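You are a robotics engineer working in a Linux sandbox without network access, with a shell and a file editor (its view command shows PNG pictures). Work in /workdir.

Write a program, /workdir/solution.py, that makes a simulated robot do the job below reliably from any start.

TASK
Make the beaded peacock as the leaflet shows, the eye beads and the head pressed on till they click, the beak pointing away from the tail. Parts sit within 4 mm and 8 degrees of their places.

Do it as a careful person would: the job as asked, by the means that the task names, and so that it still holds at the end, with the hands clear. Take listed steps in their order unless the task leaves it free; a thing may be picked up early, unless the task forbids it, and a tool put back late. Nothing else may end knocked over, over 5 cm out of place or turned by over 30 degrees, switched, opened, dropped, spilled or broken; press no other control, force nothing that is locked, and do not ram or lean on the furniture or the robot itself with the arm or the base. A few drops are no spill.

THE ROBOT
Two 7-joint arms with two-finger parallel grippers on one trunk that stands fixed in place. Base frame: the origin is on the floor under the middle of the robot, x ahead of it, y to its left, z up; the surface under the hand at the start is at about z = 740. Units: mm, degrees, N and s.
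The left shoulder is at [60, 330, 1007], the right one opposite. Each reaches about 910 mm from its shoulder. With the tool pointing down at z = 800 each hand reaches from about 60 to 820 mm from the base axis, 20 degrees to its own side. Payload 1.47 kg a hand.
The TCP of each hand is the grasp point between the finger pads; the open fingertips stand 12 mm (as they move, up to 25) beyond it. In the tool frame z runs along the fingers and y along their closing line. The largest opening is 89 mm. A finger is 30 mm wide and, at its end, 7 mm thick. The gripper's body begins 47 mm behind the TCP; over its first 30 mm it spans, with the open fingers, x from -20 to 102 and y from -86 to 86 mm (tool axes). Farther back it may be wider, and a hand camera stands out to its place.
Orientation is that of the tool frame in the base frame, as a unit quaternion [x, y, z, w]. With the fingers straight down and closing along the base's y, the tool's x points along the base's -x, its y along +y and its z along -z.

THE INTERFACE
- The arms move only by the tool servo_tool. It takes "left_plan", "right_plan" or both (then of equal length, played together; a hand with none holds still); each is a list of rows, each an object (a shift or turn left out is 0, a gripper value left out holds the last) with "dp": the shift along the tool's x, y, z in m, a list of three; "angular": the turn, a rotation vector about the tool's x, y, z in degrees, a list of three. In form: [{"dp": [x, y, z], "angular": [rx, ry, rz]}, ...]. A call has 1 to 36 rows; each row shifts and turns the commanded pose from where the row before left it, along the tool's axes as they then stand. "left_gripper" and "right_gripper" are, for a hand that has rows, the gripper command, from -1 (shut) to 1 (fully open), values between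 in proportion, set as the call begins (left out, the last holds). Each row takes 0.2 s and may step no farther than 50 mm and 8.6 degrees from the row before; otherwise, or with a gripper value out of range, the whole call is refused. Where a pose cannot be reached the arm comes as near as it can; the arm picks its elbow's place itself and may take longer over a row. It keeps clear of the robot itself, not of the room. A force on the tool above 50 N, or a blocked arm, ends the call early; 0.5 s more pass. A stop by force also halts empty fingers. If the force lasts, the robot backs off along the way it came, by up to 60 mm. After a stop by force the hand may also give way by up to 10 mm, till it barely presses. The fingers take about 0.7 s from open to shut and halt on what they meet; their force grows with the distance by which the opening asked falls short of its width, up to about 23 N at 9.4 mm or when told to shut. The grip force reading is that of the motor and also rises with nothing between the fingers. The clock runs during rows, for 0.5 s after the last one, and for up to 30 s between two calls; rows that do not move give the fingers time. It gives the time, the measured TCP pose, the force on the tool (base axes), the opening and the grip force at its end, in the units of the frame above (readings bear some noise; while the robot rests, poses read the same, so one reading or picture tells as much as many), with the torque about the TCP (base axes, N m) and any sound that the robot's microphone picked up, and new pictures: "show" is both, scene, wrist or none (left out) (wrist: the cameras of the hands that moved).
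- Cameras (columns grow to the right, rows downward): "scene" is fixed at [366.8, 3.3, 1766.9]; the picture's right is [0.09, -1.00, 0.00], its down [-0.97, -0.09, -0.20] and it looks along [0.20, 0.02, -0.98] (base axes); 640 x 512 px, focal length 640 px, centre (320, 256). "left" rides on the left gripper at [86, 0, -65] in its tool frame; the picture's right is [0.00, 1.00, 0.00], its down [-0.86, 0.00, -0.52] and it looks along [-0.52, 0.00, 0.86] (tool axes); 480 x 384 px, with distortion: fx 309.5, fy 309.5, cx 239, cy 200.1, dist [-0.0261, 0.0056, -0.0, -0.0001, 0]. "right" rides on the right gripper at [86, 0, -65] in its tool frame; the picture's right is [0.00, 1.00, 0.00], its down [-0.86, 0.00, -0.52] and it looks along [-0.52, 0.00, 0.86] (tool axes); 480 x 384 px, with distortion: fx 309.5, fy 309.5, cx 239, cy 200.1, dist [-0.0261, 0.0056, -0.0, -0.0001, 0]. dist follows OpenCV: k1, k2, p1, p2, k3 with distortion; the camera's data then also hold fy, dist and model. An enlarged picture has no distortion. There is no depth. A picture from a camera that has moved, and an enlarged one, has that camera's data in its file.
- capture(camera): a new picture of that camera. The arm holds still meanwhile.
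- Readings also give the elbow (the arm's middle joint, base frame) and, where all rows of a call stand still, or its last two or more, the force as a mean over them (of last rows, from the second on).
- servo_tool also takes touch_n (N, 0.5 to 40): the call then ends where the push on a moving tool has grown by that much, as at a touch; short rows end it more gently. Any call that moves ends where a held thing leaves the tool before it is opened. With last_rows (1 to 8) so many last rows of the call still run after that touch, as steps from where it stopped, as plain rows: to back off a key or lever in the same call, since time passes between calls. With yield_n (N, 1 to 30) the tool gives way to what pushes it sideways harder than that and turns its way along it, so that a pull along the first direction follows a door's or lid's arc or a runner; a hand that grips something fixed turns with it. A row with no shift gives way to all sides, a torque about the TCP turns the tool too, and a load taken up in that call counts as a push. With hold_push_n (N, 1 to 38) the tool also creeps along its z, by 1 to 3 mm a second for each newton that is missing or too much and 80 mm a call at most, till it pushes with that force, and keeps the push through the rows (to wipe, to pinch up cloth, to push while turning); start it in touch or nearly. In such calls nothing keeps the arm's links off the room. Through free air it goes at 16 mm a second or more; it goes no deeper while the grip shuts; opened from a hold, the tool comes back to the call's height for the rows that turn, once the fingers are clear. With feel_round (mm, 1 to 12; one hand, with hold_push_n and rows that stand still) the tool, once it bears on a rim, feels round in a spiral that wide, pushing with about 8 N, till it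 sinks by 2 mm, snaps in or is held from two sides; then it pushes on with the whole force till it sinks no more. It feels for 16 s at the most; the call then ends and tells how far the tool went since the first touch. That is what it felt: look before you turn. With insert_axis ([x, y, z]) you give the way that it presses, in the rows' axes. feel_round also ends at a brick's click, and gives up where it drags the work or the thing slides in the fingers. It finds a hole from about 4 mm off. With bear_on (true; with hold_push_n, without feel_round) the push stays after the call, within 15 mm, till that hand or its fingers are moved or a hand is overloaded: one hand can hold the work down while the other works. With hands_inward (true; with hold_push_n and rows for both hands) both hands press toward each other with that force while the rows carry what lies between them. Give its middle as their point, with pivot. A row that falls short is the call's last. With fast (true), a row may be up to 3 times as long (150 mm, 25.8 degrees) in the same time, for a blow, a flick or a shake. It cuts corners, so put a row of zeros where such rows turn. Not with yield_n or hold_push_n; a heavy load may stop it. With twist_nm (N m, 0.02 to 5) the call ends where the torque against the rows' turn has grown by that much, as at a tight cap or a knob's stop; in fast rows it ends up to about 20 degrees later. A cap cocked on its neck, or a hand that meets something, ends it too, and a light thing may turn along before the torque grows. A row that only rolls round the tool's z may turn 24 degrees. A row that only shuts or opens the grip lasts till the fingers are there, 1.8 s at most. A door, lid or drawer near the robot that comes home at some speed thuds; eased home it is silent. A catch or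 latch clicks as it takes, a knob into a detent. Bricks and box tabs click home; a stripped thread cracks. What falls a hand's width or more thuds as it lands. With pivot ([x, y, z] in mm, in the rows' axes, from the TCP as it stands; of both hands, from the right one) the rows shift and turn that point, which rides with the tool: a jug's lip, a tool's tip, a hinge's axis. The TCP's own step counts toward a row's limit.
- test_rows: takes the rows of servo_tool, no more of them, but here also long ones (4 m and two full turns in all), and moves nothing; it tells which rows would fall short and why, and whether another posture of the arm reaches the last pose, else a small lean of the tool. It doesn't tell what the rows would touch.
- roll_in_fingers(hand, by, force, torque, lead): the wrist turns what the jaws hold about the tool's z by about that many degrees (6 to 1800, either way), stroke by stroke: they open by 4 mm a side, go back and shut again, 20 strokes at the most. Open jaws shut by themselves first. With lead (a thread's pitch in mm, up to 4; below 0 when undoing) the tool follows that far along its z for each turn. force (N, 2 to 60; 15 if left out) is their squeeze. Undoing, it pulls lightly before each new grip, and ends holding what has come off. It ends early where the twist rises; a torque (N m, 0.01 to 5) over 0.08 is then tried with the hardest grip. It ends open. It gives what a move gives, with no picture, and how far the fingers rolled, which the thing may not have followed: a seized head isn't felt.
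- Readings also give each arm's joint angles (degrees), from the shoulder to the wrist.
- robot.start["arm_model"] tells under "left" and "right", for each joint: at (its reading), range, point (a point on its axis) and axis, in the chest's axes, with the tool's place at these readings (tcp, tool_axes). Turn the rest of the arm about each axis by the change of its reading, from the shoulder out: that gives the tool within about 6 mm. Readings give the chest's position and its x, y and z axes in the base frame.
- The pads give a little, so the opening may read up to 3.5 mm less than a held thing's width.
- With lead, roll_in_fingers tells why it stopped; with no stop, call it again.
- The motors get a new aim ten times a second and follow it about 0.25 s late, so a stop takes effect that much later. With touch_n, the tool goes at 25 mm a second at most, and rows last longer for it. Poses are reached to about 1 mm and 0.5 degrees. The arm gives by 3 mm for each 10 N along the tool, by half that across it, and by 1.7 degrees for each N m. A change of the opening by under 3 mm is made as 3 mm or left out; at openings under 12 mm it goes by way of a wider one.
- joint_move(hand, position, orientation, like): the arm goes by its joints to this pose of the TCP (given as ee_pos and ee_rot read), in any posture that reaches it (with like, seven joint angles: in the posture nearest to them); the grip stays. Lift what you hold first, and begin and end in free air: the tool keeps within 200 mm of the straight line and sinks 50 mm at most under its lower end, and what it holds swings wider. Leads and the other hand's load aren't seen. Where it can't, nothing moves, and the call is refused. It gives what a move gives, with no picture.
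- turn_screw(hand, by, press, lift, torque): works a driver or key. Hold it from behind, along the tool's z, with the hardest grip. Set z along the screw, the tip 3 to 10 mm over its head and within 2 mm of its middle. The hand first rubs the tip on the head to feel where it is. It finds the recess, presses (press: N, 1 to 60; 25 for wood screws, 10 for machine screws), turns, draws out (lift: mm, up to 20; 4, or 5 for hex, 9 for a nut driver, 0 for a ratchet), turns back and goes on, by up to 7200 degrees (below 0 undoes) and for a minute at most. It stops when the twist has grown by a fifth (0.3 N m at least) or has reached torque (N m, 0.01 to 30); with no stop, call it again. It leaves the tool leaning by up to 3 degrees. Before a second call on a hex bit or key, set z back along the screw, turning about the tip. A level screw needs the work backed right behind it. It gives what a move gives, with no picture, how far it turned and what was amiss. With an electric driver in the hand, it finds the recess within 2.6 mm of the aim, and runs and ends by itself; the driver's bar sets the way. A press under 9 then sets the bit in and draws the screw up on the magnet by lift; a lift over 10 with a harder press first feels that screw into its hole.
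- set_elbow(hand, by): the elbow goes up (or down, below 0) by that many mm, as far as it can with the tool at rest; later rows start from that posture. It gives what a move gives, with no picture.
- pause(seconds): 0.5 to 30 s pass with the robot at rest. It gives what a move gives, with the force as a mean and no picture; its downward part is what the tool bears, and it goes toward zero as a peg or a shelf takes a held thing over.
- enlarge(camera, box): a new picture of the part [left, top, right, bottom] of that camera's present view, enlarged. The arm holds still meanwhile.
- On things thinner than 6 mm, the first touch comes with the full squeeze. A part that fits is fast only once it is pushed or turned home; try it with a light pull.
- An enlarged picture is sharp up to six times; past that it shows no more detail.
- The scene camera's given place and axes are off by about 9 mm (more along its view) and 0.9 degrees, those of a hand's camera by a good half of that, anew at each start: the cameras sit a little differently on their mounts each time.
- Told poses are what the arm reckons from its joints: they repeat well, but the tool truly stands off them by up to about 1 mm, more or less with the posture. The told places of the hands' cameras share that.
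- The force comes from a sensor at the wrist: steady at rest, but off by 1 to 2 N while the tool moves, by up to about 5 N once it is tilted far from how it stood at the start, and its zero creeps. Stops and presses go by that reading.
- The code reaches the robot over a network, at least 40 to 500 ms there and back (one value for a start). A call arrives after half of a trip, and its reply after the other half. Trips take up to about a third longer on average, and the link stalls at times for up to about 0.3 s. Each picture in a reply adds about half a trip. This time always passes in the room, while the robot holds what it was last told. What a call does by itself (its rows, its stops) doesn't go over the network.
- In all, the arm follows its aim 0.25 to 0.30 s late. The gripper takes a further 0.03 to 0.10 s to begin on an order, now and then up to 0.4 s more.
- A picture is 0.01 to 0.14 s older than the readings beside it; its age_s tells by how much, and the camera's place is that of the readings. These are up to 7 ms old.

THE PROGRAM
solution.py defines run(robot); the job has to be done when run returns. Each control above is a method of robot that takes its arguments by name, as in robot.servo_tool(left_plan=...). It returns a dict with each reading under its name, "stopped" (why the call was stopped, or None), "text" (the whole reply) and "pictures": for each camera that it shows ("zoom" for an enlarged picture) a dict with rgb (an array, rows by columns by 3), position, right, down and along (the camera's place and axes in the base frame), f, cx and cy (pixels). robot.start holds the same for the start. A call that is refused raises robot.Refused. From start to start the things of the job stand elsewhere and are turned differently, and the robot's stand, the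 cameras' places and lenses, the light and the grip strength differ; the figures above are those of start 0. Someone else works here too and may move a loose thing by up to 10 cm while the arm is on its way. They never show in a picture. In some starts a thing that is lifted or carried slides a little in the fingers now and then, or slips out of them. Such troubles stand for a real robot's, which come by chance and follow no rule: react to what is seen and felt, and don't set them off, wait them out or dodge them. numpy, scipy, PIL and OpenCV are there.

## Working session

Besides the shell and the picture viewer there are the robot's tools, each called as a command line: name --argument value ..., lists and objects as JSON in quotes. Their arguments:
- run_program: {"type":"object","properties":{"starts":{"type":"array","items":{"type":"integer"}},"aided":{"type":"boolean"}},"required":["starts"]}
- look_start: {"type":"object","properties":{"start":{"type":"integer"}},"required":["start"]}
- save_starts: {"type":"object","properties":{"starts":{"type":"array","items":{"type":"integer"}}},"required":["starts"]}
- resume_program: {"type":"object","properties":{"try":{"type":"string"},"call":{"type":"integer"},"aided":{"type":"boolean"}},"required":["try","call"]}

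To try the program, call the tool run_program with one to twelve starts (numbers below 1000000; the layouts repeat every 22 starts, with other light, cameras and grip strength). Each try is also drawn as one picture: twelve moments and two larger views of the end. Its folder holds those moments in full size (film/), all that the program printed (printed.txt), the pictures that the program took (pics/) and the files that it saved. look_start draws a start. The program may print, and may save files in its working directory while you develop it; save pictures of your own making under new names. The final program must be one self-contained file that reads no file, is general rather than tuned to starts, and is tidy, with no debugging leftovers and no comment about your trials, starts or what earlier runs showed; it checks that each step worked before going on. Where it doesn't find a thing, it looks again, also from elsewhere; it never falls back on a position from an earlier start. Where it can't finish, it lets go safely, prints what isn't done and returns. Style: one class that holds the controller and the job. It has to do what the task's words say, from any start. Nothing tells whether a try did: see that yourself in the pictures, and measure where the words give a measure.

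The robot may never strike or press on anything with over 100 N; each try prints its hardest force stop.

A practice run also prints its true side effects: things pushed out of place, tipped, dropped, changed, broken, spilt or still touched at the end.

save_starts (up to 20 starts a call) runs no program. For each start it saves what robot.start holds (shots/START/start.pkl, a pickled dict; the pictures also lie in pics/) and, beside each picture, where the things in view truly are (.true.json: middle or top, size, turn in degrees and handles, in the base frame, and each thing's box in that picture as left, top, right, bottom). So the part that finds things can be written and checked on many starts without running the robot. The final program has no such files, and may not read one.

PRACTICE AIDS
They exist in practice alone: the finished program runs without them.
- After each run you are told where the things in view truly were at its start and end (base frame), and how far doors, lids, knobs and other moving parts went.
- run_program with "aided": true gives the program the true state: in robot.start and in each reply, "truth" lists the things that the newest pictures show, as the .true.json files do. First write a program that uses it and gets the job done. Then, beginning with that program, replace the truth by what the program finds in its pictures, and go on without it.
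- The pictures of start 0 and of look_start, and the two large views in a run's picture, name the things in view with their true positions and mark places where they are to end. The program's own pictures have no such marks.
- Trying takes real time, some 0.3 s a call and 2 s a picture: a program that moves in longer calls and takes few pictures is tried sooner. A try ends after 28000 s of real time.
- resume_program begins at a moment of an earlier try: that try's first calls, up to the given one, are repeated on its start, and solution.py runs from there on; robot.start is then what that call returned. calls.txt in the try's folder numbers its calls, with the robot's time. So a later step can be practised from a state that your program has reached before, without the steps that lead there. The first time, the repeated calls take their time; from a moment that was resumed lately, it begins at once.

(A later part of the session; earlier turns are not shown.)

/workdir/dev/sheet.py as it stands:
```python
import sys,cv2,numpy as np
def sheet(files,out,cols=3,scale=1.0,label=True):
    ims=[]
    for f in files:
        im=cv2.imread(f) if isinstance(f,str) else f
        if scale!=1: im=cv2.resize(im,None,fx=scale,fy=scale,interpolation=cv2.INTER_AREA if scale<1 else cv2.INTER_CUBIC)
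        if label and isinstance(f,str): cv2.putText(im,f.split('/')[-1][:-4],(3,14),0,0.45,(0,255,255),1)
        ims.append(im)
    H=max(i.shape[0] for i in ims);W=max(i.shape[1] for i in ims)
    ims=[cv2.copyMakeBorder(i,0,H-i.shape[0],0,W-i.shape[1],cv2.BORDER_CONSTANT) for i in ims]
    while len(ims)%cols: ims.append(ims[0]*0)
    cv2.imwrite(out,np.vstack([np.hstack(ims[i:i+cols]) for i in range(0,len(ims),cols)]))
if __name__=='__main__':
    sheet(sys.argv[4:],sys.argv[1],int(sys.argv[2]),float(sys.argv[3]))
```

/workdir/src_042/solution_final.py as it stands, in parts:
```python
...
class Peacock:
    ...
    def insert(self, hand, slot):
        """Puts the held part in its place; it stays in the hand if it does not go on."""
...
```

View /tmp/end_a.png

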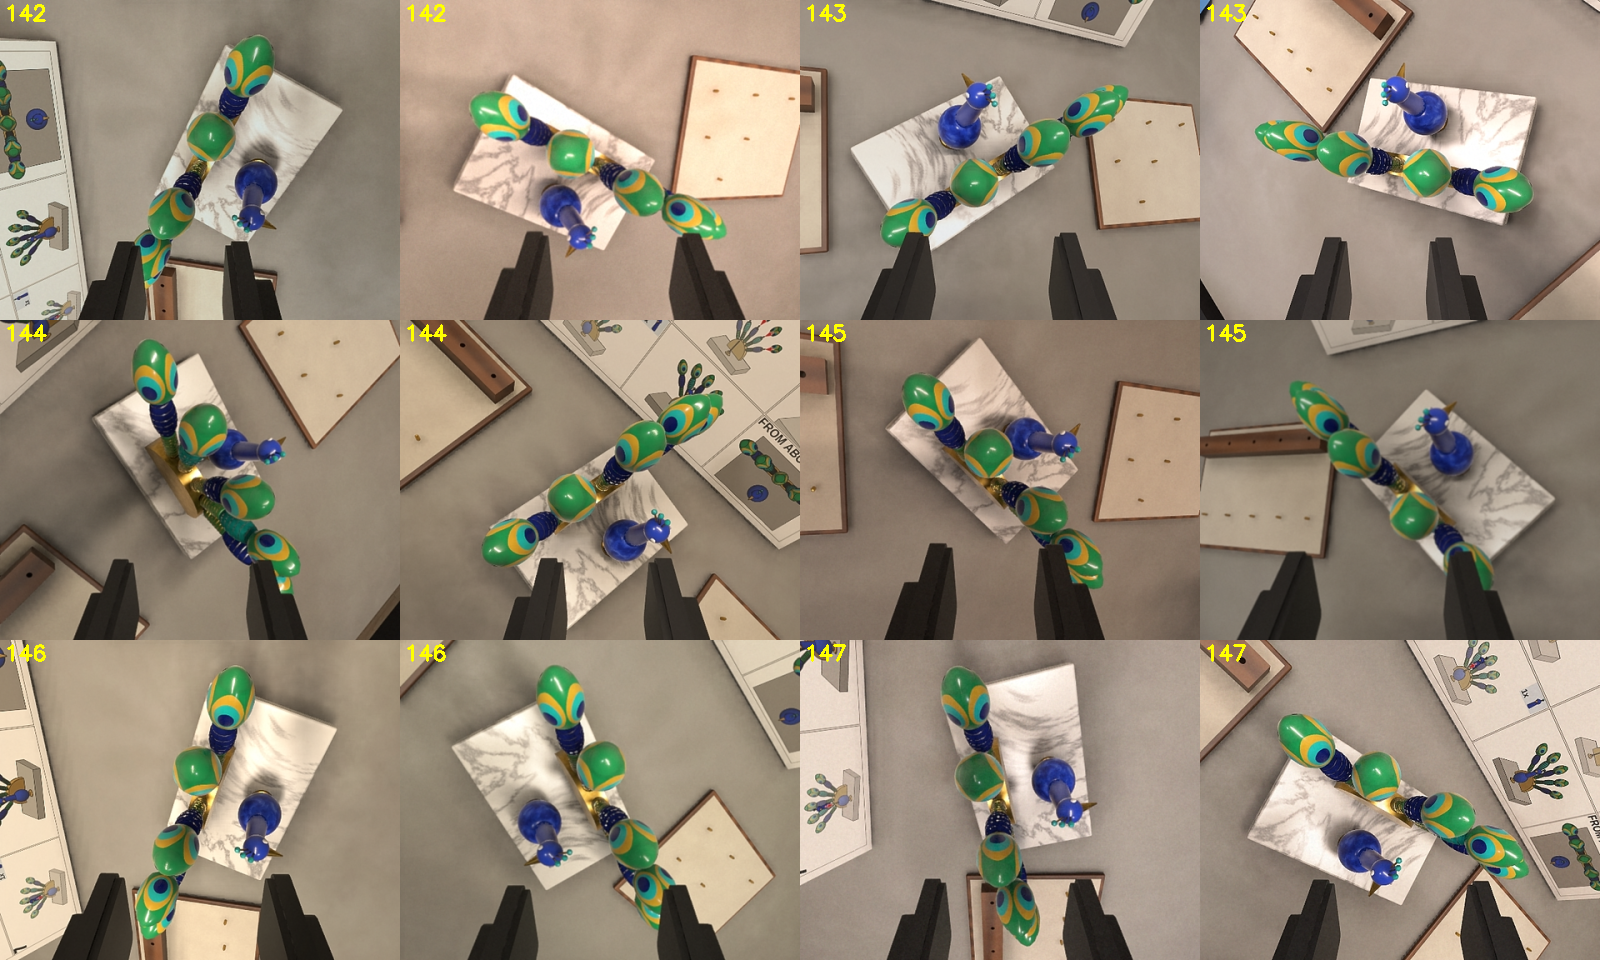

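View /tmp/end_b.png

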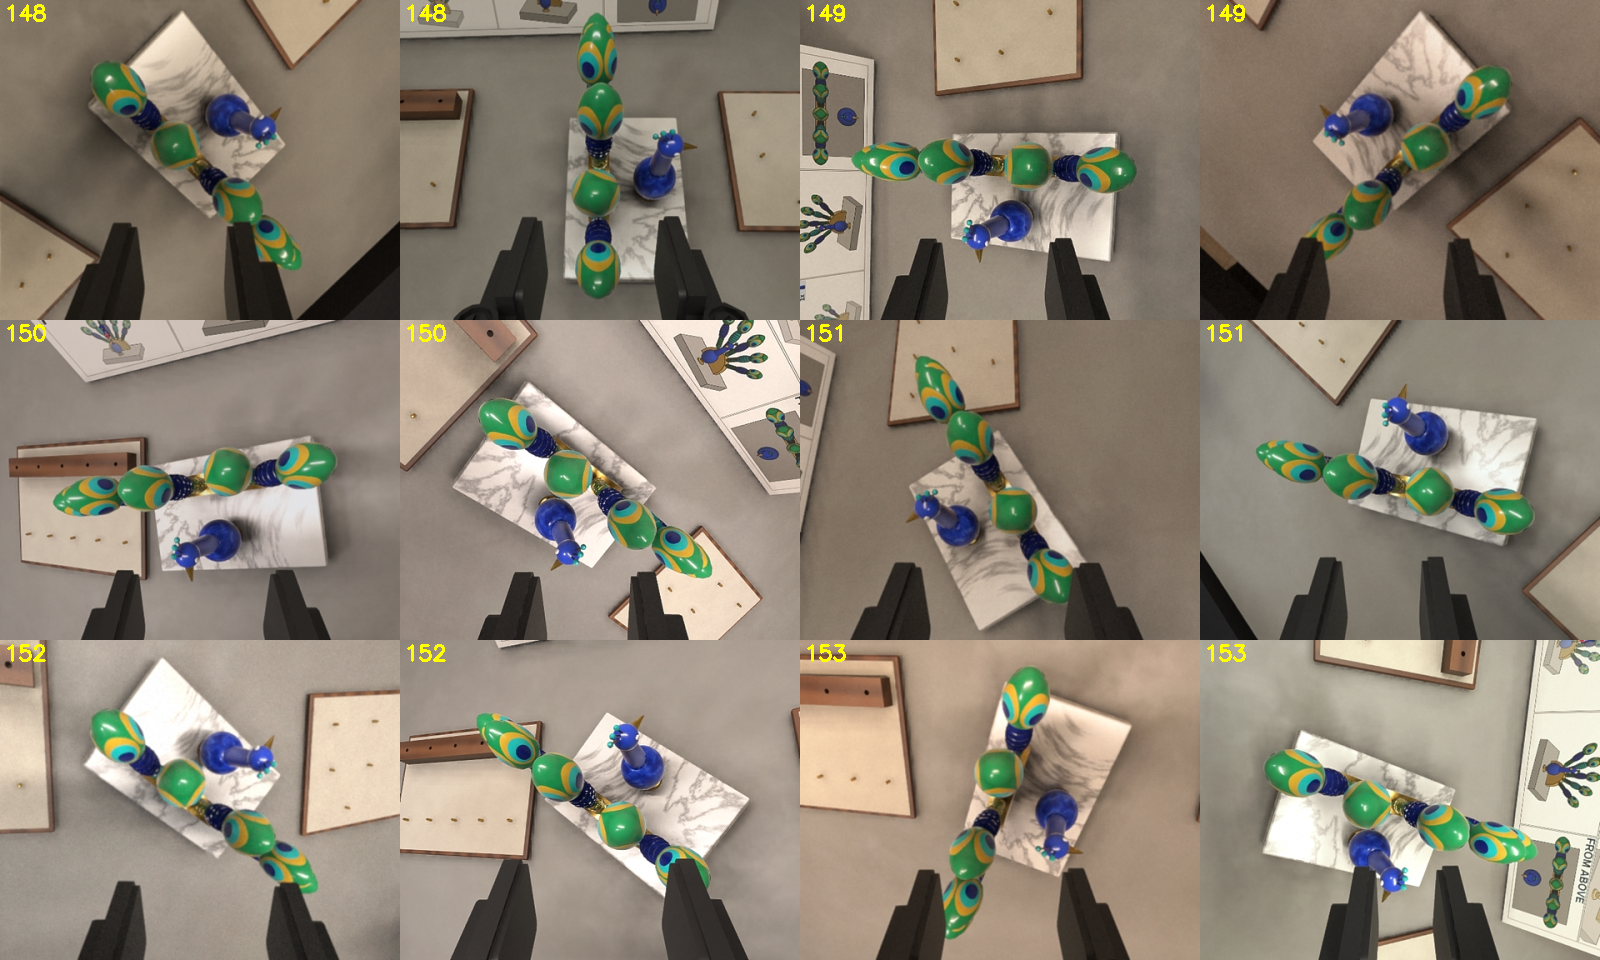

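```bash
cd /workdir && python3 - <<'E'
import sys,glob,re,cv2; sys.path.insert(0,'dev')
from sheet import sheet
ims=[]
for s in range(142,154):
    fs=sorted(glob.glob(f'runs/042_start{s}/pics/*_zoom.png'),key=lambda f:int(re.search(r'(\d+)_zoom',f)[1]))
    for f in (fs[-3],fs[-2]):
        im=cv2.imread(f); im=cv2.resize(im,(300,int(300*im.shape[0]/im.shape[1])),interpolation=cv2.INTER_AREA)
        cv2.putText(im,str(s),(4,20),0,0.7,(0,255,255),2); ims.append(im)
sheet(ims,'/tmp/end_c.png',6)
ims=[]
for s in range(142,154):
    im=cv2.imread(sorted(glob.glob(f'runs/042_start{s}/film/*.png'))[-1]); h,w=im.shape[:2]
    im=cv2.resize(im[int(h*.2):int(h*.75),int(w*.22):int(w*.82)],(450,330),interpolation=cv2.INTER_CUBIC); cv2.putText(im,str(s),(4,20),0,0.7,(0,255,255),2); ims.append(im)
sheet(ims,'/tmp/end_d.png',4)
E
grep -n -i "start [0-9]\|trial\|earlier run\|debug\|TODO" solution.py; md5sum solution.py src_042/solution_final.py
```

```text
1392:        mounts, trials = self.mounts, []
1395:            if radius < 4 or any(self.agreement(trial) > 0.7 for trial in trials):
1401:                trial, self.mounts = Record(kind="plinth", p=p + R @ (HUB - twist @ HUB), R=R @ twist), dict(mounts)
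1402:                self.expect(trial, (10, 10, 0.3), (0.1, 0.1, 8))
1403:                self.fit(views, [trial], (14, 10, 6, 3, 2), calibrate=not self.calibrated)
1404:                trials += [trial] if trial.confirmed.sum() > 120 and self.agreement(trial) > 0.5 else []
1406:        return max(trials, key=lambda trial: trial.confirmed.sum(), default=None)
1462:        axis, trials = part.R[:, 2], []
1465:            trial = Record(kind=part.kind, p=p, R=R)
1466:            self.expect(trial, (3, 3, rise), twists, axes=frame(Z, axis))
1467:            self.fit(views, [trial], reaches, without=[part])
1468:            trials.append(trial)
1469:            trials.sort(key=self.agreement, reverse=True)
1470:            return self.agreement(trials[0])
1483:            share = attempt(*search_pattern(views, trials[0].p), 3, 15)
1485:            trials[0].R = np.eye(3)
1487:            share = attempt(part.p, trials[0].R, 4, 20, (9, 7, 5, 3, 2, 1.5))
1488:        vars(part).update(vars(trials[0]))
1868:        kind, (p, R), tool, trials = self.held[hand].kind, self.carried(hand), self.pose(hand)[1], []
1871:            trials.append(Record(kind=kind, p=p, R=R))
1872:            self.expect(trials[-1], (4, 1.5, 4), 8, axes=tool)
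1873:            self.fit(views, trials[-1:], (7, 4, 2.5, 1.5, 1))
1874:        return max(trials, key=self.agreement)
1993:        site, trials = self.site(part.kind, part.slot), []
1996:            trial = Record(kind=part.kind, p=site.p + above * site.axis, R=frame(site.axis, part.R[:, 0]))
1997:            self.expect(trial, (0.7, 0.7, 3), (1.5, 1.5, 10), pivot, trial.R)
1998:            self.fit(views, [trial], (5, 3, 1.5, 1), without=[part])
1999:            trials.append(trial)
2000:            if not above and (trial.shown.sum() < 25 or self.agreement(trial) > 0.6):
2002:        vars(part).update(vars(max(trials, key=self.agreement)))
f2244cd0b34a54faba55790f0dc48b1e  solution.py
f2244cd0b34a54faba55790f0dc48b1e  src_042/solution_final.py
```

View /tmp/end_c.png

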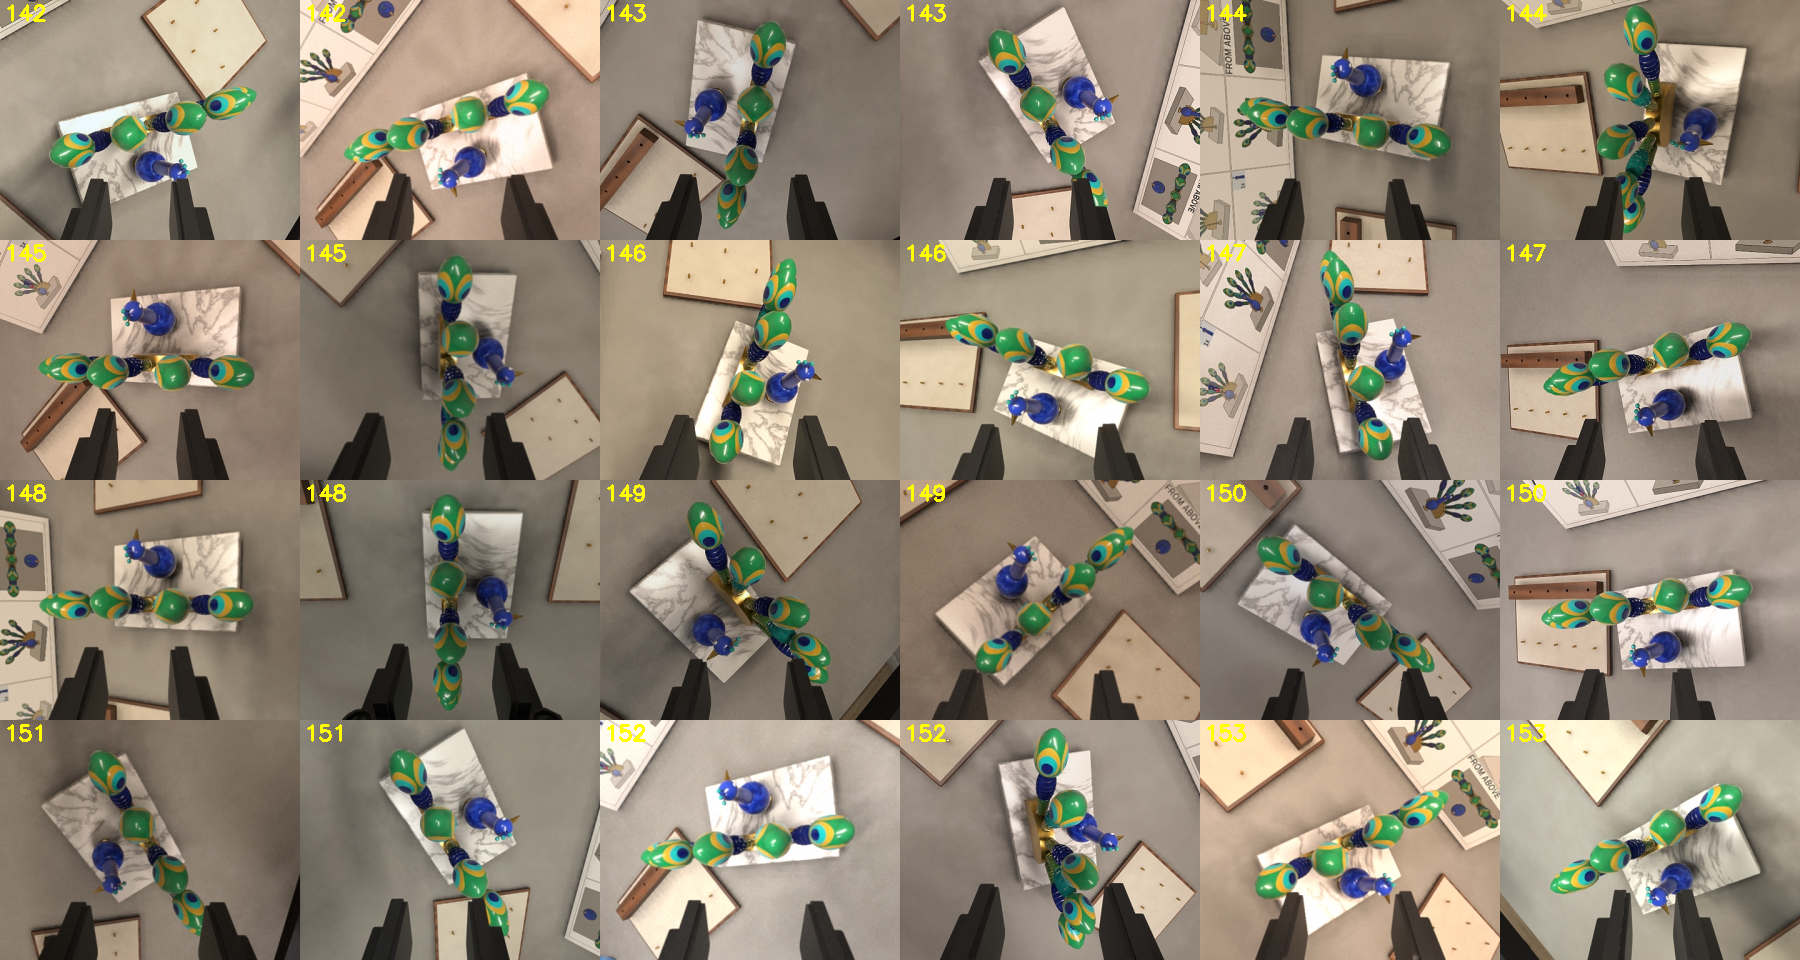

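View /tmp/end_d.png

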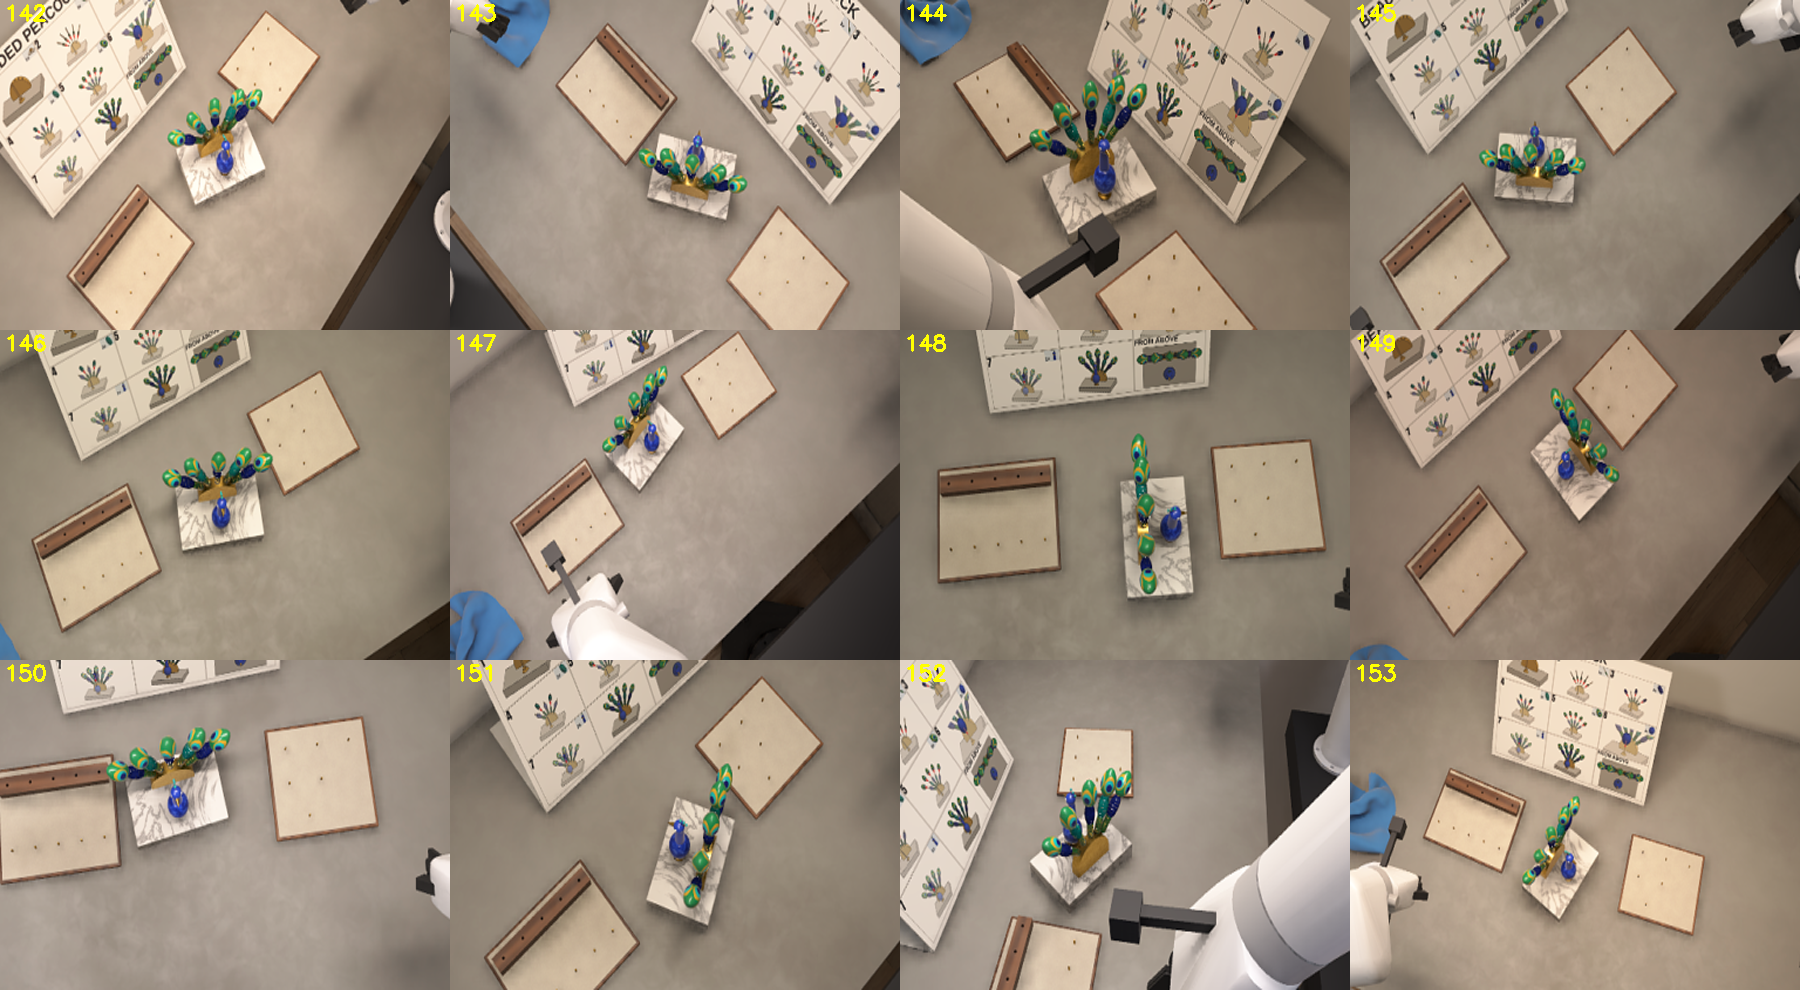

